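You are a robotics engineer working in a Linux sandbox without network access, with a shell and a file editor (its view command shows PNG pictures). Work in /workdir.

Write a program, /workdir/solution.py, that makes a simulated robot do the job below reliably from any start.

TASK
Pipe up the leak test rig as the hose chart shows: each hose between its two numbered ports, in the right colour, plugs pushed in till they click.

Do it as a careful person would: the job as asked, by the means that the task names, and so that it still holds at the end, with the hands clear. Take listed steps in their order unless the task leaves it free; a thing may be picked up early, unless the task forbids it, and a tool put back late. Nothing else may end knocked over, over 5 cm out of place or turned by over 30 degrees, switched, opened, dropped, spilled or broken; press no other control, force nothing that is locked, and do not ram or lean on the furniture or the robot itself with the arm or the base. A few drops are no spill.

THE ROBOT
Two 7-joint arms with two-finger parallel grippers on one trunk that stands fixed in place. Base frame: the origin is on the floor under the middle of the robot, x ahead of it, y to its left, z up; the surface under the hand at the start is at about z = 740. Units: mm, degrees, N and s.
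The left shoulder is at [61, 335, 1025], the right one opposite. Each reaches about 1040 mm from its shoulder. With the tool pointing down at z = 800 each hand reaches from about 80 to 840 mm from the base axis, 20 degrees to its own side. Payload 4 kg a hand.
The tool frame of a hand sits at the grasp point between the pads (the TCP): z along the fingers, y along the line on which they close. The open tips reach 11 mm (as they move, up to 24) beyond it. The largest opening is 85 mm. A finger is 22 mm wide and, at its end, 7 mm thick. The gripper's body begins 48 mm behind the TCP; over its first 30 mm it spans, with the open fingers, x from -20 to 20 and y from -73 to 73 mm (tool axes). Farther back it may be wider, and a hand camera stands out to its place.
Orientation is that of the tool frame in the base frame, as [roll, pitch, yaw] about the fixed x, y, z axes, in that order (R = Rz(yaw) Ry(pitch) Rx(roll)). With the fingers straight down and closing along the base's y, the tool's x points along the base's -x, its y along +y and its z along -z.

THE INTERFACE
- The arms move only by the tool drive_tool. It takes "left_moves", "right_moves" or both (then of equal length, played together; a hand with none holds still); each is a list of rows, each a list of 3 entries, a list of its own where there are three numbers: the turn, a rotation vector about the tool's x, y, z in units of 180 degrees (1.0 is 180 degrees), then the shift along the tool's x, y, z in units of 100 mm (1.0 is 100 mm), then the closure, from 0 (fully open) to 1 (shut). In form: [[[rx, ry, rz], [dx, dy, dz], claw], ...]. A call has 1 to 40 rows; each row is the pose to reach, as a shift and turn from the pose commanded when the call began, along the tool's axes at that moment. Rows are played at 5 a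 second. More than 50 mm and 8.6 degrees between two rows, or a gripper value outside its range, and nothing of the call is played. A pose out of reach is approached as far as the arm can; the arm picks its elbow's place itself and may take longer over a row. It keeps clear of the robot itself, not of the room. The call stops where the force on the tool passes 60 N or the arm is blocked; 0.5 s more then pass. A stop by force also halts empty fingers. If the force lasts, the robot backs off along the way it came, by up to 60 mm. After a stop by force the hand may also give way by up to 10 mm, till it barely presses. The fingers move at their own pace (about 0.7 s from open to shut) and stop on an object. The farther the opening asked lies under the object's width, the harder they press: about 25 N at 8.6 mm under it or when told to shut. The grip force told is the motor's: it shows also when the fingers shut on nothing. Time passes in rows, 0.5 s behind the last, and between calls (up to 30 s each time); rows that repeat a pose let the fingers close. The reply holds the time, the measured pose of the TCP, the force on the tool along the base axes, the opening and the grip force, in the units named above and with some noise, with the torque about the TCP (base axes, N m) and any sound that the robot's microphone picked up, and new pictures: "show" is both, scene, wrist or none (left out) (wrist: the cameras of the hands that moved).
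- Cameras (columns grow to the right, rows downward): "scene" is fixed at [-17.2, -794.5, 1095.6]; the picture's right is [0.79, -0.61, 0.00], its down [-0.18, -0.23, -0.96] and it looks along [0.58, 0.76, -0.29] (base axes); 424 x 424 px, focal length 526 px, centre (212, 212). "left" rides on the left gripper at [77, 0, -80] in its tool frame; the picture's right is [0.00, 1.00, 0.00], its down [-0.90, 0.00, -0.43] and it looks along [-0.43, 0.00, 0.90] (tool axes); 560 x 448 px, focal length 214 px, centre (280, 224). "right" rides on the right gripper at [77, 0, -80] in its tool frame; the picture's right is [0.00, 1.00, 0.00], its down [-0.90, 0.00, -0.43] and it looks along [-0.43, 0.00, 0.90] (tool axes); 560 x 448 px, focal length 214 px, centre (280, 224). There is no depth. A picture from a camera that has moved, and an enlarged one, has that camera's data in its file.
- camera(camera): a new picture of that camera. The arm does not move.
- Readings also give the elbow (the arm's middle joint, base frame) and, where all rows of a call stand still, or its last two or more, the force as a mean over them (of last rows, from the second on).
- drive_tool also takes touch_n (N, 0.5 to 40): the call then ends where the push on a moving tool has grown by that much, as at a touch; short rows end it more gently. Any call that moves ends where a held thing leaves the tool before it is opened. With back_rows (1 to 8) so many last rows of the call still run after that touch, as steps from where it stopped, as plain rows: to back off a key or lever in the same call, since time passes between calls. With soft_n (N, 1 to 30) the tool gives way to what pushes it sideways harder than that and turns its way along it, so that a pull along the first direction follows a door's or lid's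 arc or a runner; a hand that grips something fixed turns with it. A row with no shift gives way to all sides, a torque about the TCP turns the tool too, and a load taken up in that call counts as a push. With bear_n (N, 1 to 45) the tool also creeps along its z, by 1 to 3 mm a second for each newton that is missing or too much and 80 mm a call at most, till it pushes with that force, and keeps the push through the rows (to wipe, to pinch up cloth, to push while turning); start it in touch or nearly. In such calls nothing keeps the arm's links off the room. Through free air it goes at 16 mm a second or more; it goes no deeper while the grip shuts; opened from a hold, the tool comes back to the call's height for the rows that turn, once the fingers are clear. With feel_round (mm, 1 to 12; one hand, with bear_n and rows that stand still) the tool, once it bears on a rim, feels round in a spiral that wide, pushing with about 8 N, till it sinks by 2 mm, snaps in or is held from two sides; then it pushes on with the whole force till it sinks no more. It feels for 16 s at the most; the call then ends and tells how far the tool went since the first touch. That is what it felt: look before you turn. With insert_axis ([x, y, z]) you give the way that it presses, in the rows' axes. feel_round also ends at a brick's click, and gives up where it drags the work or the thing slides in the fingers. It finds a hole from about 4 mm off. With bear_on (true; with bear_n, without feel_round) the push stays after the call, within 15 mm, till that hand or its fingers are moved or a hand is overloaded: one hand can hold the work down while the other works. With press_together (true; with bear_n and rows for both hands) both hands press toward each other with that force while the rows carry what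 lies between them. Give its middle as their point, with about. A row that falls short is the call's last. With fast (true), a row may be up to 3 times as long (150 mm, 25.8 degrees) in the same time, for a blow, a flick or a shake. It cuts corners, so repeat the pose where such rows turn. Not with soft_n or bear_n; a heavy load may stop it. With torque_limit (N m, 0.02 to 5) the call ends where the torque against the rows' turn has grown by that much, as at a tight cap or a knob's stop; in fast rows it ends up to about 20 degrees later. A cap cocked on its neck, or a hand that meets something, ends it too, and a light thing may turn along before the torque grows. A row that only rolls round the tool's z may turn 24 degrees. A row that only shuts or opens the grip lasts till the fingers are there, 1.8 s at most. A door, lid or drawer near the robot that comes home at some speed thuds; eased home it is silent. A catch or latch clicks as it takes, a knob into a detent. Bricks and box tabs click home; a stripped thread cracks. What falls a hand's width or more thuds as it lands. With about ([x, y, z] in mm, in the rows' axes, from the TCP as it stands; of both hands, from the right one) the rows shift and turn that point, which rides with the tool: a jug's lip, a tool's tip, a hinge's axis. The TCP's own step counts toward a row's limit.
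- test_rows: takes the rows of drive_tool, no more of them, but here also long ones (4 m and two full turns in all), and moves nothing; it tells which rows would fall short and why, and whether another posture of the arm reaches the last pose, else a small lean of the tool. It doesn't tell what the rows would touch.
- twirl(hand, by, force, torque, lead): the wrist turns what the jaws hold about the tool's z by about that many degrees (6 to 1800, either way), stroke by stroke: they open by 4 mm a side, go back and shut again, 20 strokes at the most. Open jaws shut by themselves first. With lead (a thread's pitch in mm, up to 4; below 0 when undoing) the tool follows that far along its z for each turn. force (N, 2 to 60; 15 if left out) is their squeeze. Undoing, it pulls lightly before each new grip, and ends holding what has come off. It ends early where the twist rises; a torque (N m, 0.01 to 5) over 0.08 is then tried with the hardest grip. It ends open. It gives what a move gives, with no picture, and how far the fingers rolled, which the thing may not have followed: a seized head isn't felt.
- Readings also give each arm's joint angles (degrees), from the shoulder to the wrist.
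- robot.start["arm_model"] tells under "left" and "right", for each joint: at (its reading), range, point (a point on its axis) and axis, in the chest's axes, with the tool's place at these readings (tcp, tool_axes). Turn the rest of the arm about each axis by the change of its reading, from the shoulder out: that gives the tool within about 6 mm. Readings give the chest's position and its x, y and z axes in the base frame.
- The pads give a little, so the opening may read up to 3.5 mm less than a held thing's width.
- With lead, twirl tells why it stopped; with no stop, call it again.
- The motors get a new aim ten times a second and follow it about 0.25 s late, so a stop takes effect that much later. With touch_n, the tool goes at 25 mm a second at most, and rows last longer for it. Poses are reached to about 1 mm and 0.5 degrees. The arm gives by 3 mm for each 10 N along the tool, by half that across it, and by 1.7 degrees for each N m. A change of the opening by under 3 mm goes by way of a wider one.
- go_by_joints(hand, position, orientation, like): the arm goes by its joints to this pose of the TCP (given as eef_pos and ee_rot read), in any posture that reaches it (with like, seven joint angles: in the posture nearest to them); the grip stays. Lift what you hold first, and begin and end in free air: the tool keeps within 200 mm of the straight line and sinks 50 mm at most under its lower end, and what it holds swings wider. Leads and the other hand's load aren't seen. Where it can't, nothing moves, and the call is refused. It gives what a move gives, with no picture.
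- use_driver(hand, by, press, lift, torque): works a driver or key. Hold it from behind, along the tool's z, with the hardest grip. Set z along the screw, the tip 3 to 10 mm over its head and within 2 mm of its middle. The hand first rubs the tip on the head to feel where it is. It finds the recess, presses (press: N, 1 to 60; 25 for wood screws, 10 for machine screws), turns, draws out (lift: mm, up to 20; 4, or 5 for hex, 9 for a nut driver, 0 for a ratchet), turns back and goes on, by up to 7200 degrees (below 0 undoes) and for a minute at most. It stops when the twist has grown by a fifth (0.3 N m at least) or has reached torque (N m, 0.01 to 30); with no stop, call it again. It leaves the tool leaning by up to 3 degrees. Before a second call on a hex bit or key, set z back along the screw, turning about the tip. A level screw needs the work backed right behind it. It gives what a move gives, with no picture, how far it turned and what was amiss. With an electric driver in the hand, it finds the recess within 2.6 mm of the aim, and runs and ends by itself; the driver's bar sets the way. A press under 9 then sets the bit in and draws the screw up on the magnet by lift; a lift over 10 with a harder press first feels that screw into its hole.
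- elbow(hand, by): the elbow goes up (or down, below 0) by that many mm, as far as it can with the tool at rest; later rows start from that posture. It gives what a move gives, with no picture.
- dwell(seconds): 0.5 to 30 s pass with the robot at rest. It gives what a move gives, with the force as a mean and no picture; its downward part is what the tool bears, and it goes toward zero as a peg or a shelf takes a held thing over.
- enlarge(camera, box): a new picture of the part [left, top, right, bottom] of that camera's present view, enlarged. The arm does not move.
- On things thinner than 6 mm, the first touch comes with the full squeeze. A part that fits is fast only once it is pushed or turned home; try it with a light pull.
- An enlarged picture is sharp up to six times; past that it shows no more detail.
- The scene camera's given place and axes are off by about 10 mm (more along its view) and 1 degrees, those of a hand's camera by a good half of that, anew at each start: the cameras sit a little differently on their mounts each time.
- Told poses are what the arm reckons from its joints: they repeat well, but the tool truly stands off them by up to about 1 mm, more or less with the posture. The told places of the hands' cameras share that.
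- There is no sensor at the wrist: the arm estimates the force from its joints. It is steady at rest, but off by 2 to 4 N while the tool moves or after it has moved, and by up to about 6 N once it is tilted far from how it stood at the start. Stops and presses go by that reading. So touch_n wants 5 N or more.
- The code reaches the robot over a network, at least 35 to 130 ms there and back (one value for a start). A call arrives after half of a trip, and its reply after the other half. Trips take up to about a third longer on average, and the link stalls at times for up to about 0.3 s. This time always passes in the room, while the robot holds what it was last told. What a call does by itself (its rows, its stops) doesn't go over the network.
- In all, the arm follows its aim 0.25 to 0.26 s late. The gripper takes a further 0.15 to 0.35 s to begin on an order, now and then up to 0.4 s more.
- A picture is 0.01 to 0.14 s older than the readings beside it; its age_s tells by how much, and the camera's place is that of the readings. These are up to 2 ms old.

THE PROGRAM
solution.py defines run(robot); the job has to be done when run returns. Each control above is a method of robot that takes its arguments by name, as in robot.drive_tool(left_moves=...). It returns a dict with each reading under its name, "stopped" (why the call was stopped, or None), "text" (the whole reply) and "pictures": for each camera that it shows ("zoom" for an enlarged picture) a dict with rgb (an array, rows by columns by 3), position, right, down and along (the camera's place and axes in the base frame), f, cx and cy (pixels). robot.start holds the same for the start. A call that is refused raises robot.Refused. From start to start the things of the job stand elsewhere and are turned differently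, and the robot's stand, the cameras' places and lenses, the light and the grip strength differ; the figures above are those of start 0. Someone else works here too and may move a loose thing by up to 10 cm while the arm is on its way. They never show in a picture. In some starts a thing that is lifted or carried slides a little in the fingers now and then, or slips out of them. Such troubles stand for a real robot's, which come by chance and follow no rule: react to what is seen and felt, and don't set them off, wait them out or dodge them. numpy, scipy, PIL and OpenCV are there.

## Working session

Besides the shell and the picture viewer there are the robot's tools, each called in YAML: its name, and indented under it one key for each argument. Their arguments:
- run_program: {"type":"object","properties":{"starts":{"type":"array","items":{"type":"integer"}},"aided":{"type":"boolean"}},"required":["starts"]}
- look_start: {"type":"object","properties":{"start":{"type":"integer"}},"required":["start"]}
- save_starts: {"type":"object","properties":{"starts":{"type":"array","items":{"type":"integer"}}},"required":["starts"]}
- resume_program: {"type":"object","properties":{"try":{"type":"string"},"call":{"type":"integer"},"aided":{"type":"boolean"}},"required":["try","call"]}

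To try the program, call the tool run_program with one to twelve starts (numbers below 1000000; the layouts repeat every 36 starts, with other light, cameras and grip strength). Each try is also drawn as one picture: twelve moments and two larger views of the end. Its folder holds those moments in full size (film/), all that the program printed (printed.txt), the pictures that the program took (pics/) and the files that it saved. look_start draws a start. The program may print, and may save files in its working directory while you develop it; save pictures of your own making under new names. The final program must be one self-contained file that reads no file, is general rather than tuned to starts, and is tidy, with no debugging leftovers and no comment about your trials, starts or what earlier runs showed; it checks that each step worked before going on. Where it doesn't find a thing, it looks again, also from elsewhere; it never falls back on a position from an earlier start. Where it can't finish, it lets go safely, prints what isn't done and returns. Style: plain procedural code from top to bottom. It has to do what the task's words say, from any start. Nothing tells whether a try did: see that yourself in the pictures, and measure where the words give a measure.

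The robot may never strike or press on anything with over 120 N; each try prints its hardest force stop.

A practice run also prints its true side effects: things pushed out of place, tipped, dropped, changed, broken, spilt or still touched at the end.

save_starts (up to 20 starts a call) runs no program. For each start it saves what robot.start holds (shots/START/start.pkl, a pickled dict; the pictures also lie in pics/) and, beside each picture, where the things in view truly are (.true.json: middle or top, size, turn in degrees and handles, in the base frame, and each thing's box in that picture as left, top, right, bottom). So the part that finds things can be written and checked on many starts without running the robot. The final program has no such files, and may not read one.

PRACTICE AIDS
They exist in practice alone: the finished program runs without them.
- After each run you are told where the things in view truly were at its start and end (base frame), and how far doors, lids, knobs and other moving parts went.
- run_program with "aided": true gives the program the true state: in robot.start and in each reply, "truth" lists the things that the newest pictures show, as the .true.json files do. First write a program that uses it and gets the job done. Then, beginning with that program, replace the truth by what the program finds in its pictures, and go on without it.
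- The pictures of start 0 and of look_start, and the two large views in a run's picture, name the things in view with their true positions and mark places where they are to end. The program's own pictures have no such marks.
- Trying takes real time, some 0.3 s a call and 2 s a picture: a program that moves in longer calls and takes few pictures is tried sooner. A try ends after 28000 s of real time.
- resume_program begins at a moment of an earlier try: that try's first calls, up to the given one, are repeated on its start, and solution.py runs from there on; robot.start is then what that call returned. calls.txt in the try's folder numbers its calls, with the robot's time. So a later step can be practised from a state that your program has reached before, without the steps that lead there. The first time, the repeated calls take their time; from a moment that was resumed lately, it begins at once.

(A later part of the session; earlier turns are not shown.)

```bash
cd /workdir; ls; wc -l src/*.py
```

```text
base.py
brief.sh
cal0.py
cal_0_left.pkl
cal_0_right.pkl
cal_4_left.pkl
cal_4_right.pkl
cal_9_left.pkl
cal_9_right.pkl
dev.py
e1.py
e2.py
e3.py
e4.py
e5.py
e6.py
e7.py
last.sh
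mk.sh
mont.py
offl.py
pics
runs
shots
show.py
solution.py
src
start0
t1.py
t2.py
t3.py
t4.py
t5.py
t6.py
t_cal.py
top.py
tr.py
tv.py
v
vis0.py
x1.py
xr.py
   68 src/00_head.py
   71 src/10_motion.py
  100 src/20_camera.py
  158 src/30_rig.py
   63 src/40_chart.py
   52 src/50_survey.py
  150 src/52_plugs.py
   81 src/54_hoses.py
   75 src/56_scene.py
  146 src/60_grasps.py
  129 src/70_handling.py
  180 src/80_steps.py
  132 src/90_job.py
 1405 total
```

```bash
cd /workdir; cat src/00_head.py src/10_motion.py src/20_camera.py src/30_rig.py
```

```text
"""Pipe up the leak test rig as its hose chart shows."""
import itertools

import cv2
import numpy as np
from scipy import ndimage
from scipy.optimize import least_squares
from scipy.spatial import cKDTree
from scipy.spatial.transform import Rotation

HANDS = ("left", "right")
SIDE = {"left": 1, "right": -1}
SHOULDER = {hand: np.array([61.0, 335.0 * SIDE[hand], 1025.0]) for hand in HANDS}
COLOURS = ("red", "blue", "yellow")
UP = np.array([0.0, 0.0, 1.0])

TABLE = 740.0         # height of the bench top
EDGE = 336.0          # from the rig's face to the bench's front edge
PORTS = 16
PORT_HEIGHT = 31.0    # of the ports' axes over the bench
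RING = 8.5            # outer radius of a port's brass ring
HOLE = 3.5            # radius of a port's hole

BODY = 16.0           # from a plug's middle to either end of its hexagonal body
CORNER = 8.25         # from a plug's axis to the edges of its body
NOSE = 14.0           # length of the metal nose in front of the body
CONE = 8.0            # length of the black cone behind the body
HOSE_RADIUS = 3.0
HOSE_LENGTH = 343.0   # from cone to cone

TIPS = 24.3           # how far the nearly shut fingers reach beyond the TCP
LEAN = 15.0           # of the hand towards the hose, for reach and a view of the port
LOOP_DEPTH = 175.0    # a fitted hose covers what lies nearer to the rig than this

READINGS = {}                                   # the newest readings of the robot
OPENING = {hand: 85.0 for hand in HANDS}        # the opening last asked of each hand
MOUNT = {hand: np.zeros(6) for hand in HANDS}   # error of each camera: shift (mm), turn (degrees)
MISSED = []                                     # places where a grip came to nothing
RIG = {}                                        # ports, and the axes 'ahead' and 'left'


class Unfinished(Exception):
    """The job cannot be carried on."""


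def unit(v):
    return v / np.linalg.norm(v, axis=-1, keepdims=True)


def heading(v):
    return np.degrees(np.arctan2(v[1], v[0]))


def level(yaw):
    return np.array([np.cos(np.radians(yaw)), np.sin(np.radians(yaw)), 0.0])


def turn(vector):
    """Rotation matrix of a rotation vector in degrees."""
    return Rotation.from_rotvec(vector, degrees=True).as_matrix()


def angle_between(a, b):
    return np.degrees(Rotation.from_matrix(a.T @ b).magnitude())


def at_height(place, height):
    return np.array([place[0], place[1], TABLE + height])


# ---------------------------------------------------------------- moving

def attitude(yaw=0.0, lean=0.0, roll=0.0):
    """Tool axes of a hand that points down, with its tips swung towards yaw by lean."""
    swing = Rotation.from_euler("xyz", [roll, -lean, yaw], degrees=True).as_matrix()
    return swing @ np.diag([-1.0, 1.0, -1.0])


def tool_pose(hand):
    axes = Rotation.from_euler("xyz", READINGS[hand + "_ee_rot"], degrees=True).as_matrix()
    return np.array(READINGS[hand + "_eef_pos"], float), axes


def row_count(start, goal, step):
    return int(np.ceil(max(np.linalg.norm(goal[0] - start[0]) / step,
                           angle_between(start[1], goal[1]) / 8.2, 0.01)))


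def rows_through(hand, path, counts):
    """Rows that lead from the present pose through the poses of path, counts[i] to each."""
    origin, frame = last = tool_pose(hand)
    claw = float(np.clip(1 - OPENING[hand] / 85, 0, 1))
    rows = []
    for pose, count in zip(path, counts):
        swing = Rotation.from_matrix(last[1].T @ pose[1]).as_rotvec(degrees=True)
        for part in np.arange(1, count + 1) / count:
            place = last[0] + part * (pose[0] - last[0])
            spin = Rotation.from_matrix(frame.T @ last[1] @ turn(part * swing)).as_rotvec()
            rows.append([(spin / np.pi).tolist(), (frame.T @ (place - origin) / 100).tolist(), claw])
        last = pose
    return rows


def eased(rows):
    """The rows averaged over a second, which is about one swing of a hanging hose."""
    values = np.array([[0] * 6] * 2 + [row[0] + row[1] for row in rows + rows[-1:] * 2])
    values = ndimage.uniform_filter1d(values, 5, axis=0, mode="nearest")
    return [[row[:3], row[3:], rows[0][2]] for row in values.tolist()]


def has_arrived(hand, pose):
    place, axes = tool_pose(hand)
    return np.linalg.norm(place - pose[0]) < 5 and angle_between(axes, pose[1]) < 2


def move_hands(robot, paths, step=48.0, rest=0, ease=False, **options):
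    """Move each hand through the poses of its path, together. True if all arrive."""
    legs = [zip([tool_pose(hand)] + path, path) for hand, path in paths.items()]
    counts = [max(row_count(*leg, step) for leg in together) for together in zip(*legs)]
    moves = {}
    for hand, path in paths.items():
        rows = rows_through(hand, path, counts)
        moves[hand + "_moves"] = ((eased(rows[:36]) if ease else rows[:36]) + rows[:36][-1:] * rest)[:40]
    READINGS.update(robot.drive_tool(**moves, **options))
    if sum(counts) > 36 and not READINGS["stopped"]:
        passed = np.sum(np.cumsum(counts) <= 36)
        return move_hands(robot, {hand: path[passed:] for hand, path in paths.items()}, step, rest, ease, **options)
    return not READINGS["stopped"] and all(has_arrived(hand, path[-1]) for hand, path in paths.items())


def move(robot, hand, *poses, **options):
    return move_hands(robot, {hand: list(poses)}, **options)


def set_opening(robot, hand, opening):
    """Open or shut the fingers where the hand is; gives the opening that results."""
    OPENING[hand] = opening
    move(robot, hand, tool_pose(hand))
    return READINGS[hand + "_grip_width"]


# ---------------------------------------------------------------- cameras

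def bench_grey(view):
    """The colour that the bare bench has in a picture."""
    pixels = view["rgb"][:240:2, ::2].reshape(-1, 3)
    if RIG:
        back, left = np.mgrid[40:320:7, -420:480:7, 0:1][:2]
        spots = project(view, on_bench(back, left, 0)).reshape(-1, 2)
        spots = spots[np.all((spots > 0) & (spots < [559, 255]), axis=1)].astype(int)
        if len(spots) > 50:
            pixels = view["rgb"][spots[:, 1], spots[:, 0]]
    plain = (np.ptp(pixels, axis=1) < 0.27 * pixels.max(1)) & (pixels.mean(1) > 55)
    return np.median(pixels[plain] if plain.any() else pixels, axis=0) + 0.5


def make_view(hand, picture, grey=None):
    """A picture with its camera's data, its colours scaled so that the bench is 1, 1, 1."""
    left, _, right = np.linalg.svd(np.array([picture[key] for key in ("right", "down", "along")]).T)
    view = {"hand": hand, "rgb": np.array(picture["rgb"], np.float32), "tool": tool_pose(hand),
            "told": (np.array(picture["position"], float), left @ right), "f": picture["f"],
            "centre": np.array([picture["cx"], picture["cy"]]) - 0.5}
    view["grey"] = bench_grey(view) if grey is None else grey
    view["rgb"] /= view["grey"]
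    return view


def look(robot, hand):
    return make_view(hand, robot.camera(camera=hand)["pictures"][hand])


def look_closely(robot, hand, middle, zoom, grey=None):
    """An enlarged picture round the given pixel of the hand's camera."""
    half = np.array([280.0, 224.0]) / zoom
    middle = np.clip(middle, half, [560, 448] - half)
    box = [int(round(side)) for side in (*(middle - half), *(middle + half))]
    return make_view(hand, robot.enlarge(camera=hand, box=box)["pictures"]["zoom"], grey)


def camera_pose(view, mount=None):
    mount = MOUNT[view["hand"]] if mount is None else mount
    place, axes = view["told"]
    return place + axes @ mount[:3], axes @ turn(mount[3:])


def project(view, points, mount=None):
    place, axes = camera_pose(view, mount)
    local = (points - place) @ axes
    return local[..., :2] / np.maximum(local[..., 2:], 1.0) * view["f"] + view["centre"]


def meet_plane(view, pixels, point, normal):
    """Where the rays of the pixels meet a plane."""
    place, axes = camera_pose(view)
    flat = (pixels - view["centre"]) / view["f"]
    rays = flat @ axes[:, :2].T + axes[:, 2]
    return place + rays * (((point - place) @ normal) / (rays @ normal))[..., None]


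def sample(image, pixels):
    """The image's values at an array of pixels; 0 outside."""
    grid = pixels.astype(np.float32).reshape(-1, pixels.shape[-2], 2)
    values = cv2.remap(image, grid, None, cv2.INTER_LINEAR)
    return values.reshape(pixels.shape[:-1] + image.shape[2:])


def tint(rgb, colour):
    """How much a pixel has of a hose's colour: about 1 on the hose and 0 on grey."""
    r, g, b = rgb[..., 0], rgb[..., 1], rgb[..., 2]
    if colour == "red":
        return (r - g - np.maximum(g - b, 0)) / 0.8
    if colour == "blue":
        return np.minimum(b - r, 3 * (g - r))
    return np.minimum(r, 1.3 * g) - b - np.maximum(r - 1.4 * g, 0)


def purity(rgb, colour):
    """Like tint, but the same in light and in shade."""
    return tint(rgb, colour) / (rgb.max(-1) + 0.08)


def find_edges(view, pixels, normals, reach, inside):
    """Look along each normal for the step out of a region; inside(rgb) is 1 in it and 0 beyond.

    Gives the steps' distances from the pixels, and which of them were found."""
    steps = np.arange(-reach - 2.5, reach + 2.6, 0.5)
    rgb = sample(view["rgb"], pixels[:, None] + steps[:, None] * normals[:, None])
    rgb = ndimage.gaussian_filter1d(rgb, 1.2, axis=1)
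    member = np.clip(inside(rgb), 0, 1)
    slope = np.linalg.norm(rgb[:, 2:] - rgb[:, :-2], axis=-1)[:, 3:-3]
    drop = member[:, :-8] - member[:, 8:]
    steps = steps[4:-4]
    worth = slope * np.clip(drop, 0, 0.6) * np.exp(-0.5 * (steps / reach) ** 2)
    best = worth[:, 1:-1].argmax(1) + 1
    each = np.arange(len(best))
    before, peak, after = (slope[each, best + k] for k in (-1, 0, 1))
    shift = np.clip(0.5 * (after - before) / np.maximum(2 * peak - before - after, 1e-6), -1, 1)
    framed = np.all((pixels > reach + 3) & (pixels < np.array([556, 444]) - reach), axis=1)
    return steps[best] + 0.5 * shift, framed & (drop[each, best] > 0.25) & (peak > 0.02)


# ---------------------------------------------------------------- the rig

def brass(rgb):
    return (np.minimum(rgb[..., 0], 1.3 * rgb[..., 1]) - rgb[..., 2]) / (rgb.sum(-1) + 0.3) / 0.2


def ring_likeness(view, middle, left, half_width, half_height, step):
    """How much each point of an upright patch looks like a port; gives the points too."""
    reach = int(11 / step)
    across, high = (np.arange(-int(half / step) - reach, int(half / step) + reach + 1) * step
                    for half in (half_width, half_height))
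    points = middle + across[None, :, None] * left + high[:, None, None] * UP
    rgb = sample(view["rgb"], project(view, points))
    radius = np.hypot(*np.mgrid[-reach:reach + 1, -reach:reach + 1]) * step
    ring = cv2.GaussianBlur(((radius > HOLE) & (radius < RING)).astype(np.float32), (0, 0), 1 / step)
    yellow = brass(rgb)
    likeness = cv2.matchTemplate(yellow, ring, cv2.TM_CCOEFF_NORMED)
    contrast = cv2.matchTemplate(yellow, ring, cv2.TM_CCOEFF) / np.sum((ring - ring.mean()) ** 2)
    return likeness * np.clip(contrast / 0.3, 0, 1), points[reach:-reach, reach:-reach]


def spot_rings(view):
    """Rough places of all that looks like a port, taken to be at the ports' height."""
    height = (TABLE + PORT_HEIGHT) * UP
    found = []
    for x in np.arange(400.0, 950.0, 8.0):
        likeness, points = ring_likeness(view, height + [x, 0, 0], level(90), 650, 5, 1.0)
        peaks = (likeness > 0.6) & (likeness == ndimage.maximum_filter(likeness, 21))
        found += zip(likeness[peaks], meet_plane(view, project(view, points[peaks]), height, UP))
    rings = []
    for _, place in sorted(found, key=lambda ring: -ring[0]):
        if all(np.linalg.norm(place - other) > 25 for other in rings):
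            rings.append(place)
    return np.array(rings).reshape(-1, 3)


def row_of_rings(rings):
    """The largest set of rings that lie in one row across the bench, from left to right."""
    best = rings[:0]
    for a, b in itertools.combinations(rings, 2):
        along = unit(a - b)
        row = rings[np.abs((rings - a) @ np.cross(along, UP)) < 7]
        if abs(along[1]) > 0.8 and len(row) > len(best):
            best = row
    return best[np.argsort(-best[:, 1])]


def ring_pixel(view, port, left, search):
    """The pixel of the middle of the ring that is expected near port, or None."""
    likeness, points = ring_likeness(view, port, left, search, search, 0.5)
    if likeness.max() < 0.55:
        return None
    port = points.reshape(-1, 3)[likeness.argmax()]
    angles = np.radians(np.arange(0, 360, 10))[:, None]
    spokes = np.cos(angles) * left + np.sin(angles) * UP
    rim = project(view, port + RING * spokes)
    along = unit(np.roll(rim, 1, 0) - np.roll(rim, -1, 0))
    normals = along[:, ::-1] * [1, -1]
    normals *= np.sign(np.sum(normals * (rim - rim.mean(0)), axis=1))[:, None]
    offsets, seen = find_edges(view, rim, normals, max(1.5, np.ptp(rim[:, 0]) / 12), brass)
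    if seen.sum() < 24:
        return None
    design = np.c_[normals, np.ones(len(rim))][seen]
    fit = least_squares(lambda x: design @ x - offsets[seen], np.zeros(3), loss="cauchy", f_scale=0.3)
    return project(view, port) + fit.x[:2] if np.median(np.abs(fit.fun)) < 0.5 else None


def adjust(views, sightings, ports):
    """Fit the row of ports and the cameras' mounts to sightings (view, port, column, row)."""
    count = len(ports)

    def row_at(x):
        return np.c_[x[12] + x[13] / 100 * x[15:15 + count], x[15:15 + count], np.full(count, x[14])]

    def misfit(x):
        row, sway = row_at(x), x[15 + count:].reshape(-1, 3)
        parts = [x[:12] / np.tile([5, 5, 9, 0.7, 0.7, 0.7], 2), sway.ravel() / 0.4,
                 (row - ports).ravel() / 30]
        for index, view in enumerate(views):
            own = sightings[sightings[:, 0] == index]
            mount = x[6 * HANDS.index(view["hand"]):][:6]
            parts.append((project(view, row[own[:, 1].astype(int)] + sway[index], mount)
                          - own[:, 2:]).ravel() / 0.2)
        return np.concatenate(parts)

    slope, x0 = np.polyfit(ports[:, 1], ports[:, 0], 1)
    start = np.r_[MOUNT["left"], MOUNT["right"], x0, 100 * slope, ports[:, 2].mean(), ports[:, 1],
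                  np.zeros(3 * len(views))]
    x = least_squares(misfit, start, loss="soft_l1", f_scale=1.5, max_nfev=25).x
    MOUNT.update(left=x[:6], right=x[6:12])
    return row_at(x)


def sight_ports(views, ports, search):
    left = unit(ports[0] - ports[-1])
    sightings = []
    for (index, view), (number, port) in itertools.product(enumerate(views), enumerate(ports)):
        pixel = ring_pixel(view, port, left, search)
        if pixel is not None:
            sightings.append([index, number, *pixel])
    return np.array(sightings).reshape(-1, 4)


def look_with_both(robot, places, axes):
    move_hands(robot, {hand: [(place, axes)] for hand, place in zip(HANDS, places)}, rest=1)
    return [look(robot, hand) for hand in HANDS]


def find_row(robot):
    """Look for the whole row of ports, from one place after another."""
    for x, y, z, lean in ((470, 0, 940, 38), (500, 70, 970, 32), (440, -70, 960, 38), (420, 30, 1000, 25)):
        views = look_with_both(robot, [np.array([x, y + SIDE[hand] * 160.0, z]) for hand in HANDS],
                               attitude(0, lean))
        rows = [row_of_rings(spot_rings(view)) for view in views]
        if min(len(row) for row in rows) < 5:
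            continue
        common = [b - a for a in rows[0] for b in rows[1] if abs(b[1] - a[1]) < 21]
        if len(common) < 3:
            continue
        shift = np.median(common, axis=0)
        first, second = rows[0] + shift / 2, rows[1] - shift / 2
        extra = [ring for ring in second if np.abs(first[:, 1] - ring[1]).min() > 22]
        row = np.array(sorted([*first, *extra], key=lambda ring: -ring[1]))
        if len(row) == PORTS and np.ptp(np.diff(row[:, 1])) < 25:
            return row, views
    raise Unfinished("the rig's %d ports were not found" % PORTS)


def measure_rig(robot):
    """Find the ports, and learn how the hands' cameras sit by seeing them from many sides."""
    ports, views = find_row(robot)
    middle = ports.mean(0)
    for dx, dy, dz, yaw, lean, roll in ((-90, 0, 100, 0, 40, 0), (-90, -55, 95, 26, 34, 0),
                                        (-85, -45, 95, 0, 32, 18), (-60, 0, 115, 0, 12, 0),
                                        (-85, 45, 95, 0, 32, -18), (-90, 55, 95, -26, 34, 0),
                                        (-55, 0, 70, 0, 30, 0)):
        places = [middle + [dx, dy + SIDE[hand] * 200, dz] for hand in HANDS]
        views += look_with_both(robot, places, attitude(yaw, lean, roll))
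    for search in (15, 6, 3):
        sightings = sight_ports(views, ports, search)
        ports = adjust(views, sightings, ports)
    if np.bincount(sightings[:, 1].astype(int), minlength=PORTS).min() < 2:
        raise Unfinished("not every port of the rig was seen well")
    left = unit(ports[0] - ports[-1])
    RIG.update(ports=ports, left=left, ahead=np.cross(left, UP), middle=ports.mean(0) * [1, 1, 0])


def on_bench(back, left, height):
    """The point so far back from the rig's face, left of its middle and over the bench."""
    return RIG["middle"] - back * RIG["ahead"] + left * RIG["left"] + (TABLE + height) * UP


def bench_place(points):
    """How far points are back from the rig's face, left of its middle and over the bench."""
    offsets = points - on_bench(0, 0, 0)
    return -offsets @ RIG["ahead"], offsets @ RIG["left"], offsets @ UP
```

```bash
cd /workdir; cat src/40_chart.py src/50_survey.py src/52_plugs.py src/54_hoses.py src/56_scene.py
```

```text
# ---------------------------------------------------------------- the chart

def flat_card(view):
    """The largest white card in the view, upright and square on, with its paper at 1, 1, 1."""
    light = cv2.GaussianBlur(view["rgb"][..., 0], (0, 0), 1.0)
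    paper = light > 0.72 * np.percentile(light, 92)
    paper = ndimage.binary_opening(ndimage.binary_fill_holes(paper), np.ones((15, 15)))
    outlines = cv2.findContours(paper.astype(np.uint8), cv2.RETR_EXTERNAL, cv2.CHAIN_APPROX_NONE)[0]
    if not outlines:
        return None
    outline = max(outlines, key=cv2.contourArea)
    corners = cv2.approxPolyN(outline, 4, ensure_convex=True).reshape(-1, 2).astype(np.float32)
    if len(corners) != 4:
        return None
    places = meet_plane(view, corners, on_bench(-150, 0, 0), RIG["ahead"])
    places -= places.mean(0)
    order = np.argsort(np.arctan2(places[:, 2], places @ RIG["left"]))
    frame = np.float32([[800, 600], [0, 600], [0, 0], [800, 0]])
    card = cv2.warpPerspective(view["rgb"], cv2.getPerspectiveTransform(corners[order], frame), (800, 600))
    return card / np.percentile(card.reshape(-1, 3), 75, axis=0)


def chart_lines(card):
    """For each line that hangs from the row of ports: its colour, its column and the row of its end."""
    lines = []
    for colour in COLOURS:
        ink = tint(card, colour)
        ink = ink > 0.4 * np.percentile(ink, 99)
        ink &= ~ndimage.binary_dilation(ndimage.binary_opening(ink, np.ones((16, 24))), iterations=30)
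        strokes = ndimage.binary_opening(ndimage.binary_closing(ink, np.ones((14, 1))), np.ones((22, 1)))
        for rows, columns in ndimage.find_objects(ndimage.label(strokes)[0]):
            lines.append((colour, (columns.start + columns.stop) // 2, rows.start, rows.stop, ink))
    top = np.median([line[2] for line in lines] or [0])
    return sorted((line for line in lines if abs(line[2] - top) < 20), key=lambda line: line[1])


def chart_links(card):
    """The hoses that the card's diagram shows, as (colour, left port, right port); None if unclear."""
    lines = chart_lines(card)
    links = []
    for (first, a), (second, b) in itertools.combinations(enumerate(lines), 2):
        if a[0] == b[0] and abs(a[3] - b[3]) < 14:
            bar = a[4][min(a[3], b[3]) - 10:max(a[3], b[3]) + 2, a[1]:b[1]]
            if bar.any(0).mean() > 0.7:
                links.append((a[0], first, second))
    return links if sorted(port for link in links for port in link[1:]) == list(range(PORTS)) else None


def read_chart(robot):
    for back, left, height, lean in ((130, 90, 350, 62), (110, 40, 330, 62), (150, 130, 330, 66),
                                     (90, 70, 370, 55)):
        move_hands(robot, {"left": [(on_bench(back, left, height), attitude(0, lean))],
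                           "right": [(on_bench(200, -330, 300), attitude())]}, rest=1)
        view = look(robot, "left")
        for zoom in (1.8, 1.4):
            middle = project(view, on_bench(-150, 0, 230))
            card = flat_card(look_closely(robot, "left", middle, zoom, view["grey"]))
            links = None if card is None else chart_links(card)
            if links:
                return links
    raise Unfinished("the hose chart could not be read")


# ---------------------------------------------------------------- the space over the bench

CELL = np.array([2.0, 2.0, 3.0])     # size of a voxel
GRID = (240, 520, 46)                # voxels ahead, to the left and up


def grid_corner():
    return on_bench(476, -500, -33)


def voxel_of(points):
    """Index of each point's voxel in a flattened volume; points outside go to the empty rim."""
    cells = np.rint((points - grid_corner()) / CELL).astype(int)
    return np.ravel_multi_index(np.moveaxis(cells, -1, 0), GRID, mode="clip")


def place_of(voxels):
    return np.stack(np.unravel_index(voxels, GRID), -1) * CELL + grid_corner()


def votes(view):
    """Each pixel's vote for red, blue, yellow and black along its ray, and the votes' weights."""
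    rgb = view["rgb"]
    tints = np.stack([tint(rgb, colour) for colour in COLOURS], -1)
    strongest = np.clip(cv2.dilate(tints, np.ones((5, 5))), 0.4, 0.7)
    shown = np.clip((tints / strongest - 0.2) / 0.75, 0, 1)
    black = np.clip((0.9 - rgb.max(-1, keepdims=True)) / 0.4, 0, 1) * (1 - shown.max(-1, keepdims=True))
    shown = np.concatenate([shown, black], -1)
    weights = 1 - 0.8 * (shown.max(-1, keepdims=True) - shown)
    fingers = cv2.morphologyEx(black, cv2.MORPH_OPEN, np.ones((13, 13)))
    fingers[:250] = 0
    weights[cv2.dilate(fingers, np.ones((17, 17))) > 0.5] = 0
    return np.log(0.1 + 0.9 * shown) * weights, weights


def carve(views):
    """For red, blue, yellow and black: how well all views agree that it fills each voxel."""
    total, weight = np.zeros((2, GRID[2], GRID[0], GRID[1], 4), np.float32)
    for view in views:
        place, axes = camera_pose(view)
        lens = np.array([[view["f"], 0, view["centre"][0]], [0, view["f"], view["centre"][1]], [0, 0, 1]])
        images = votes(view)
        for layer in range(1, GRID[2] - 1):
            plane = np.c_[[0, CELL[1], 0], [CELL[0], 0, 0], grid_corner() + layer * CELL[2] * UP - place]
            for volume, image in zip((total, weight), images):
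                volume[layer] += cv2.warpPerspective(image, lens @ axes.T @ plane, (GRID[1], GRID[0]),
                                                     flags=cv2.INTER_LINEAR | cv2.WARP_INVERSE_MAP)
    agreed = np.exp(total / (weight + 1e-3)) * np.clip(weight - 0.8, 0, 1)
    agreed[:, [0, -1]] = agreed[:, :, [0, -1]] = 0
    return dict(zip(COLOURS + ("black",), np.ascontiguousarray(agreed.transpose(3, 1, 2, 0))))


# ---------------------------------------------------------------- plugs

def plug_axes(nose, up=UP):
    """Columns: along the nose, to the side, and up."""
    side = unit(np.cross(up, nose))
    return np.array([nose, side, np.cross(nose, side)]).T


def plug_points(plug, along):
    """Points of a plug's axis, so far ahead of its middle."""
    return plug["middle"] + np.multiply.outer(along, plug["nose"])


def outline_of(view, plug, axes):
    """Points on the edge of a plug's coloured body as the view has it, in the plug's own axes,
    and the outward normals there in the picture."""
    middle, angles = plug["middle"], np.radians(np.arange(0, 360, 60) + plug.get("roll", 0))
    corners = np.array([[end, CORNER * np.sin(a), CORNER * np.cos(a)] for end in (-BODY, BODY) for a in angles])
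    pixels = project(view, middle + corners @ axes.T)
    hull = cv2.convexHull(pixels.astype(np.float32), returnPoints=False).ravel()
    points, normals = [], []
    for a, b in zip(hull, np.roll(hull, -1)):
        if "roll" in plug:
            parts = np.array([0.9, 0.93, 0.96]) if a // 6 != b // 6 else np.linspace(0.15, 0.85, 7)
            parts = 1 - parts if a // 6 > b // 6 else parts
        else:
            parts = np.linspace(0.1, 0.9, 9) if a // 6 != b // 6 else np.array([0.3, 0.7])
        points += [corners[a] + part * (corners[b] - corners[a]) for part in parts]
        normals += [unit(pixels[b] - pixels[a] + 1e-6)[::-1] * [1, -1]] * len(parts)
    points, normals = np.array(points), np.array(normals)
    eye = (camera_pose(view)[0] - middle) @ axes
    across = unit(np.cross([1, 0, 0], eye))
    clear = (points[:, 0] > -BODY + 0.1) | (np.abs(points @ across) > 5.5) | (eye[0] > -BODY)
    points, normals = points[clear], normals[clear]
    if eye[0] < -BODY - 10:
        arc = np.radians([-50, -25, 0, 25, 50])[:, None]
        spokes = np.cos(arc) * np.cross(across, [1, 0, 0]) + np.sin(arc) * across
        base, inner = ([-BODY, 0, 0] + radius * spokes for radius in (4.9, 3.9))
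        ends = project(view, middle + np.array([base, inner - [0.5, 0, 0]]) @ axes.T)
        points, normals = np.r_[points, base], np.r_[normals, unit(ends[1] - ends[0])]
    return points, normals


def edge_sightings(view, plug, axes, reach):
    """Where the view shows the edges of a plug, within reach (mm) of where they are expected."""
    points, normals = outline_of(view, plug, axes)
    pixels = project(view, plug["middle"] + points @ axes.T)
    place, camera = camera_pose(view)
    scale = view["f"] / max((plug["middle"] - place) @ camera[:, 2], 1)
    core = sample(view["rgb"], project(view, plug_points(plug, np.arange(-12, 13, 3.0))))
    full = max(np.percentile(purity(core, plug["colour"]), 70), 0.22)
    offsets, seen = find_edges(view, pixels, normals, max(1.5, reach * scale),
                               lambda rgb: purity(rgb, plug["colour"]) / full * 1.2)
    return view, points[seen], normals[seen], (pixels + offsets[:, None] * normals)[seen], len(points)


def fit_plug(views, plug, reaches=(3.0, 1.5), up=UP, doubt=(4, 4, 4, 1, 12, 12)):
    """Fit a plug's body to its edges in the views. The doubt about the first guess is given along,
    across and up in mm, and for roll, pitch and yaw in degrees. 'support' is the share of edges that fit."""
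    first, frame = plug["middle"], plug_axes(plug["nose"], up)

    def pose(x):
        return first + frame @ x[:3], frame @ turn(x[3:])

    def misfit(x):
        middle, axes = pose(x)
        gaps = [np.sum((project(view, middle + points @ axes.T) - pixels) * normals, axis=1)
                / (0.25 + view["f"] / 4000) for view, points, normals, pixels, _ in sightings]
        return np.concatenate(gaps + [x / doubt])

    x = np.zeros(6)
    for reach in reaches:
        sightings = [edge_sightings(view, plug, pose(x)[1], reach) for view in views]
        fit = least_squares(misfit, x, loss="cauchy", f_scale=2.0, max_nfev=12)
        x = fit.x
        plug = dict(plug, middle=pose(x)[0], nose=pose(x)[1][:, 0])
    expected = sum(sighting[4] for sighting in sightings)
    return dict(plug, support=np.sum(np.abs(fit.fun[:-6]) < 2.5) / max(expected, 1))


def views_of(views, point):
    """The views that show a point clear of the picture's edge and of the fingers."""
    return [view for view in views if np.all(np.abs(project(view, point) - [280, 132]) < [265, 120])]


def plug_likeness(volumes, colour, voxels, nose):
    """How much the voxels look like the middle of a plug with its cone and the start of its hose."""
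    own, black = volumes[colour], volumes["black"]
    marks = [(own, 1 / 15, along, side) for along in (-13, -7, 0, 7, 13) for side in (-5, 0, 5)]
    marks += [(own, -0.4, -20, 0), (black, 0.2, -19, 0), (black, 0.2, -21, 0), (own, 0.15, -28, 0),
              (own, 0.15, -34, 0), (own, -0.15, 21, -3), (own, -0.15, 21, 3), (own, -0.1, -27, -8),
              (own, -0.1, -27, 8), (own, -0.1, 0, -11), (own, -0.1, 0, 11)]
    offsets = np.rint([[*mark[2:], 0] for mark in marks] @ plug_axes(nose).T / CELL) @ [GRID[1] * GRID[2], GRID[2], 1]
    return sum(weight * volume.take(voxels + int(offset), mode="clip")
               for (volume, weight, _, _), offset in zip(marks, offsets))


def plug_guesses(volumes, colour):
    """Poses at which the voxels look like a plug; the likeliest first."""
    voxels = np.flatnonzero(ndimage.uniform_filter(volumes[colour], (4, 4, 1)) > 0.72)
    back, _, height = bench_place(place_of(voxels))
    possible = (back > 10) & (height > 5) & (height < 62)
    voxels, height = voxels[possible], height[possible]
    best, noses = np.zeros(len(voxels)), np.zeros((len(voxels), 3))
    for yaw, pitch in itertools.product(range(0, 360, 10), (0, -14, 14, -28, 28, -42, -56)):
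        nose = level(yaw) * np.cos(np.radians(pitch)) + UP * np.sin(np.radians(pitch))
        score = plug_likeness(volumes, colour, voxels, nose) - abs(pitch) / 400 - height / 300
        noses[score > best] = nose
        best = np.maximum(best, score)
    order = np.argsort(-best)[:np.sum(best > 0.8)]
    return [{"colour": colour, "middle": middle, "nose": nose, "score": score}
            for middle, nose, score in zip(place_of(voxels[order]), noses[order], best[order])]


def overlap(plug, other):
    """Whether two plugs would take up the same room."""
    along = np.array([-20.0, -12, -4, 4, 12])
    gaps = plug_points(plug, along)[:, None] - plug_points(other, along)
    return np.sum(np.linalg.norm(gaps * [1, 1, 0.6], axis=-1).min(1) < 9) >= 2


def loose_plugs(views, volumes, colour, seated, count):
    """Up to count plugs of a colour that lie about."""
    found, guesses = [], plug_guesses(volumes, colour)
    for other in seated:
        guesses = [guess for guess in guesses if not overlap(guess, other)]
    for _ in range(count + 3):
        if guesses:
            found.append(fit_plug(views_of(views, guesses[0]["middle"]), guesses[0]))
            guesses = [guess for guess in guesses[1:] if not overlap(guess, guesses[0])]
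    plugs = []
    for plug in sorted(found, key=lambda plug: -plug["score"] - plug["support"]):
        if plug["score"] + plug["support"] > 1.55 and not any(overlap(plug, other) for other in plugs + seated):
            plugs.append(plug)
    return plugs[:count]


def plug_in_port(views, volumes, port):
    """The plug that sticks in a port, with how far it stands 'out' of its seat; or None."""
    middles = RIG["ports"][port] - np.multiply.outer(BODY + np.arange(0, NOSE, 2), RIG["ahead"])
    scores = np.array([plug_likeness(volumes, colour, voxel_of(middles), RIG["ahead"]) for colour in COLOURS])
    colour, place = np.unravel_index(scores.argmax(), scores.shape)
    if scores.max() < 0.8:
        return None
    plug = {"colour": COLOURS[colour], "middle": middles[place], "nose": RIG["ahead"], "score": scores.max()}
    plug = fit_plug(views_of(views, plug["middle"]), plug, doubt=(4, 0.2, 0.15, 5, 1, 1))
    out = bench_place(plug["middle"])[0] - BODY
    return dict(plug, port=port, out=out) if plug["score"] + plug["support"] > 1.3 else None


# ---------------------------------------------------------------- hoses

STRIDE = 5.0    # between the points of a traced hose


def half_traces(own, plug):
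    """Likely courses of the first half of a plug's hose: their points, last directions and costs."""
    bends = np.array([(a, b) for a in range(-24, 25, 8) for b in range(-24, 25, 8) if np.hypot(a, b) < 25
                      and (a == 0 or b == 0 or np.hypot(a, b) < 12 or abs(a) == abs(b))], float)
    stiffness = 0.12 * np.sum(bends ** 2, axis=1) / 100
    paths = plug_points(plug, np.array([[-BODY - CONE]]))
    ways, costs = -plug["nose"][None], np.zeros(1)
    for _ in range(round(HOSE_LENGTH / 2 / STRIDE)):
        side = unit(np.cross(ways, UP) + 1e-6)
        turned = unit(ways[:, None] + np.radians(bends) @ np.stack([side, np.cross(side, ways)], 1))
        ends = paths[:, -1:] + STRIDE * turned
        back, _, height = bench_place(ends - HOSE_RADIUS * UP)
        totals = (costs[:, None] + stiffness + 2 * (1 - own.take(voxel_of(ends)))
                  + np.abs(height) / 300 + 0.3 * ((height < -2) & (back < EDGE))).ravel()
        turned, ends = turned.reshape(-1, 3), ends.reshape(-1, 3)
        order = np.argsort(totals)[:4000]
        states = np.rint(np.c_[ends[order] / [3, 3, 5], turned[order] * 3]) @ 509.0 ** np.arange(6)[::-1]
        kept = order[np.sort(np.unique(states, return_index=True)[1])[:700]]
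        paths = np.concatenate([paths[kept // len(bends)], ends[kept, None]], 1)
        ways, costs = turned[kept], totals[kept]
    return paths, ways, costs


def join(first, second):
    """The best whole hose that two plugs' half traces make: its cost and its points."""
    gaps = second[0][None, :, -1] - first[0][:, None, -1]
    along = np.einsum("ijk,ik->ij", gaps, first[1])
    across = np.sum(gaps ** 2, axis=-1) - along ** 2
    misfit = across / 12 + along ** 2 / 50 + 12 * (1 + first[1] @ second[1].T)
    costs = first[2][:, None] + second[2] + np.minimum(misfit, 30)
    a, b = np.unravel_index(costs.argmin(), costs.shape)
    points = ndimage.gaussian_filter1d(np.r_[first[0][a], second[0][b, -2::-1]], 0.8, 0, mode="nearest")
    run = np.r_[0, np.cumsum(np.linalg.norm(np.diff(points, axis=0), axis=1))]
    even = np.linspace(0, run[-1], len(points))
    return costs[a, b], np.array([np.interp(even, run, values) for values in points.T]).T


def pairings(items):
    """All ways to take the items in pairs; of an odd number, one is left over."""
    if len(items) < 2:
        yield []
        return
    if len(items) % 2:
        yield from pairings(items[1:])
    for other in items[1:]:
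        for rest in pairings([item for item in items[1:] if item != other]):
            yield [(items[0], other)] + rest


def trace_hoses(own, plugs, surcharge):
    """Pair the plugs of one colour by following their hoses; surcharge(a, b) adds what else is known.

    Each hose has its plugs, its points, and the margin by which it beats other pairings.
    A plug that is left over makes a hose with one plug and half its points."""
    own = own.copy()
    body = np.mgrid[-BODY:BODY:1.5, -6:6.1:1.5, -6:6.1:1.5].reshape(3, -1).T
    for plug in plugs:
        own.put(voxel_of(plug["middle"] + body @ plug_axes(plug["nose"]).T), 0.3)
    halves = [half_traces(own, plug) for plug in plugs]
    joined = {pair: join(halves[pair[0]], halves[pair[1]])
              for pair in itertools.combinations(range(len(plugs)), 2)}

    def cost_of(pairing):
        shared = sum(np.sum(cKDTree(joined[a][1]).query(joined[b][1])[0] < 3.5)
                     for a, b in itertools.combinations(pairing, 2))
        return 0.5 * shared + sum(joined[a, b][0] + surcharge(plugs[a], plugs[b]) for a, b in pairing)

    ranked = sorted((cost_of(pairing), pairing) for pairing in pairings(list(range(len(plugs)))))
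    least, best = ranked[0]
    hoses = [{"colour": plugs[0]["colour"], "plugs": [plugs[k] for k in pair], "points": joined[pair][1],
              "margin": min([cost - least for cost, pairing in ranked if pair not in pairing] + [99])}
             for pair in best]
    return hoses + [{"colour": plug["colour"], "plugs": [plug], "points": halves[k][0][0], "margin": 0}
                    for k, plug in enumerate(plugs) if not any(k in pair for pair in best)]


# ---------------------------------------------------------------- the whole scene

def obstacles(volumes, plugs, hoses):
    """Balls that fill all that lies on the bench: rows of x, y, z, radius."""
    box = np.r_[np.mgrid[-BODY:BODY + 1:4, -6.5:7:6.5, 0:8:7].reshape(3, -1).T,
                [[along, 0, 2] for along in (-23, -20, 19, 22, 25, 28)]]
    parts = [np.c_[plug["middle"] + box @ plug_axes(plug["nose"]).T, np.where(np.abs(box[:, 0]) > BODY, 2, 1)]
             for plug in plugs]
    for hose in hoses:
        points = np.r_[hose["points"], (hose["points"][1:] + hose["points"][:-1]) / 2]
        parts.append(np.c_[points, np.full(len(points), HOSE_RADIUS)])
    known = np.concatenate(parts + [np.zeros((1, 4))])
    filled = np.max([ndimage.uniform_filter(volumes[colour], (2, 2, 1)) for colour in COLOURS], axis=0)
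    rest = place_of(np.flatnonzero(filled > 0.9))
    back, _, height = bench_place(rest)
    rest = rest[(back > 30) & (height > 2) & (height < 16)]
    rest = rest[cKDTree(known[:, :3] * [1, 1, 0.4]).query(rest * [1, 1, 0.4])[0] > 7]
    return np.r_[known, np.c_[rest, np.ones(len(rest))]]


def understand(views, links, before=None):
    """Plugs and hoses as the views show them. A loose plug that has lain still since the scene before
    is unlikely to belong to one that has been seated since."""
    volumes = carve(views)
    seated = {port: plug for port in range(PORTS) for plug in [plug_in_port(views, volumes, port)] if plug}
    finished = [{a, b} for _, a, b in links if a in seated and b in seated]
    earlier = before["plugs"] if before else []

    def surcharge(first, second):
        ports = {plug["port"] for plug in (first, second) if "port" in plug}
        if any(ports & link for link in finished):
            return 0 if ports in finished else 10
        return 12 * (bool(ports) and first["still"] != second["still"])

    plugs, hoses = [], []
    for colour in COLOURS:
        own = [plug for plug in seated.values() if plug["colour"] == colour]
        count = 2 * sum(link[0] == colour for link in links) - len(own)
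        own += loose_plugs(views, volumes, colour, own, max(count, 0))
        for plug in own:
            plug["still"] = any(np.linalg.norm(plug["middle"] - old["middle"]) < 4 for old in earlier)
        plugs += own
        hoses += trace_hoses(volumes[colour], own, surcharge)
    return {"views": views, "seated": seated, "plugs": plugs, "hoses": hoses,
            "balls": obstacles(volumes, plugs, hoses)}


def hover(robot, places):
    """Bring both hands to these places, pointing down; an arm that is wound up goes by its joints."""
    poses = {hand: (place, attitude(SIDE[hand] * max(SIDE[hand] * heading(place - SHOULDER[hand]), 0)))
             for hand, place in zip(HANDS, places)}
    if move_hands(robot, {hand: [pose] for hand, pose in poses.items()}):
        return
    for hand, (place, axes) in poses.items():
        if not move(robot, hand, (place, axes)):
            angles = Rotation.from_matrix(axes).as_euler("xyz", degrees=True)
            READINGS.update(robot.go_by_joints(hand=hand, position=place.tolist(), orientation=angles.tolist(),
                                               like=list(robot.start[hand + "_joint angles"])))


def survey(robot, links, before, shift):
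    """Look over the whole bench with both hands; shift moves the viewpoints sideways."""
    rows = [(300, 225, 0), (190, 235, 0), (75, 185, 10)]
    sides = [(350, -120), (120, -350)]
    if sum(bench_place(tool_pose(hand)[0])[1] for hand in HANDS) < 0:
        sides.reverse()
    hover(robot, [on_bench(300, left + shift, 225) for left in sides[0]])
    views = []
    for lefts, order in zip(sides, (rows, rows[::-1])):
        for back, height, lean in order:
            views += look_with_both(robot, [on_bench(back, left + shift, height) for left in lefts],
                                    attitude(0, lean))
    return understand(views, links, before)
```

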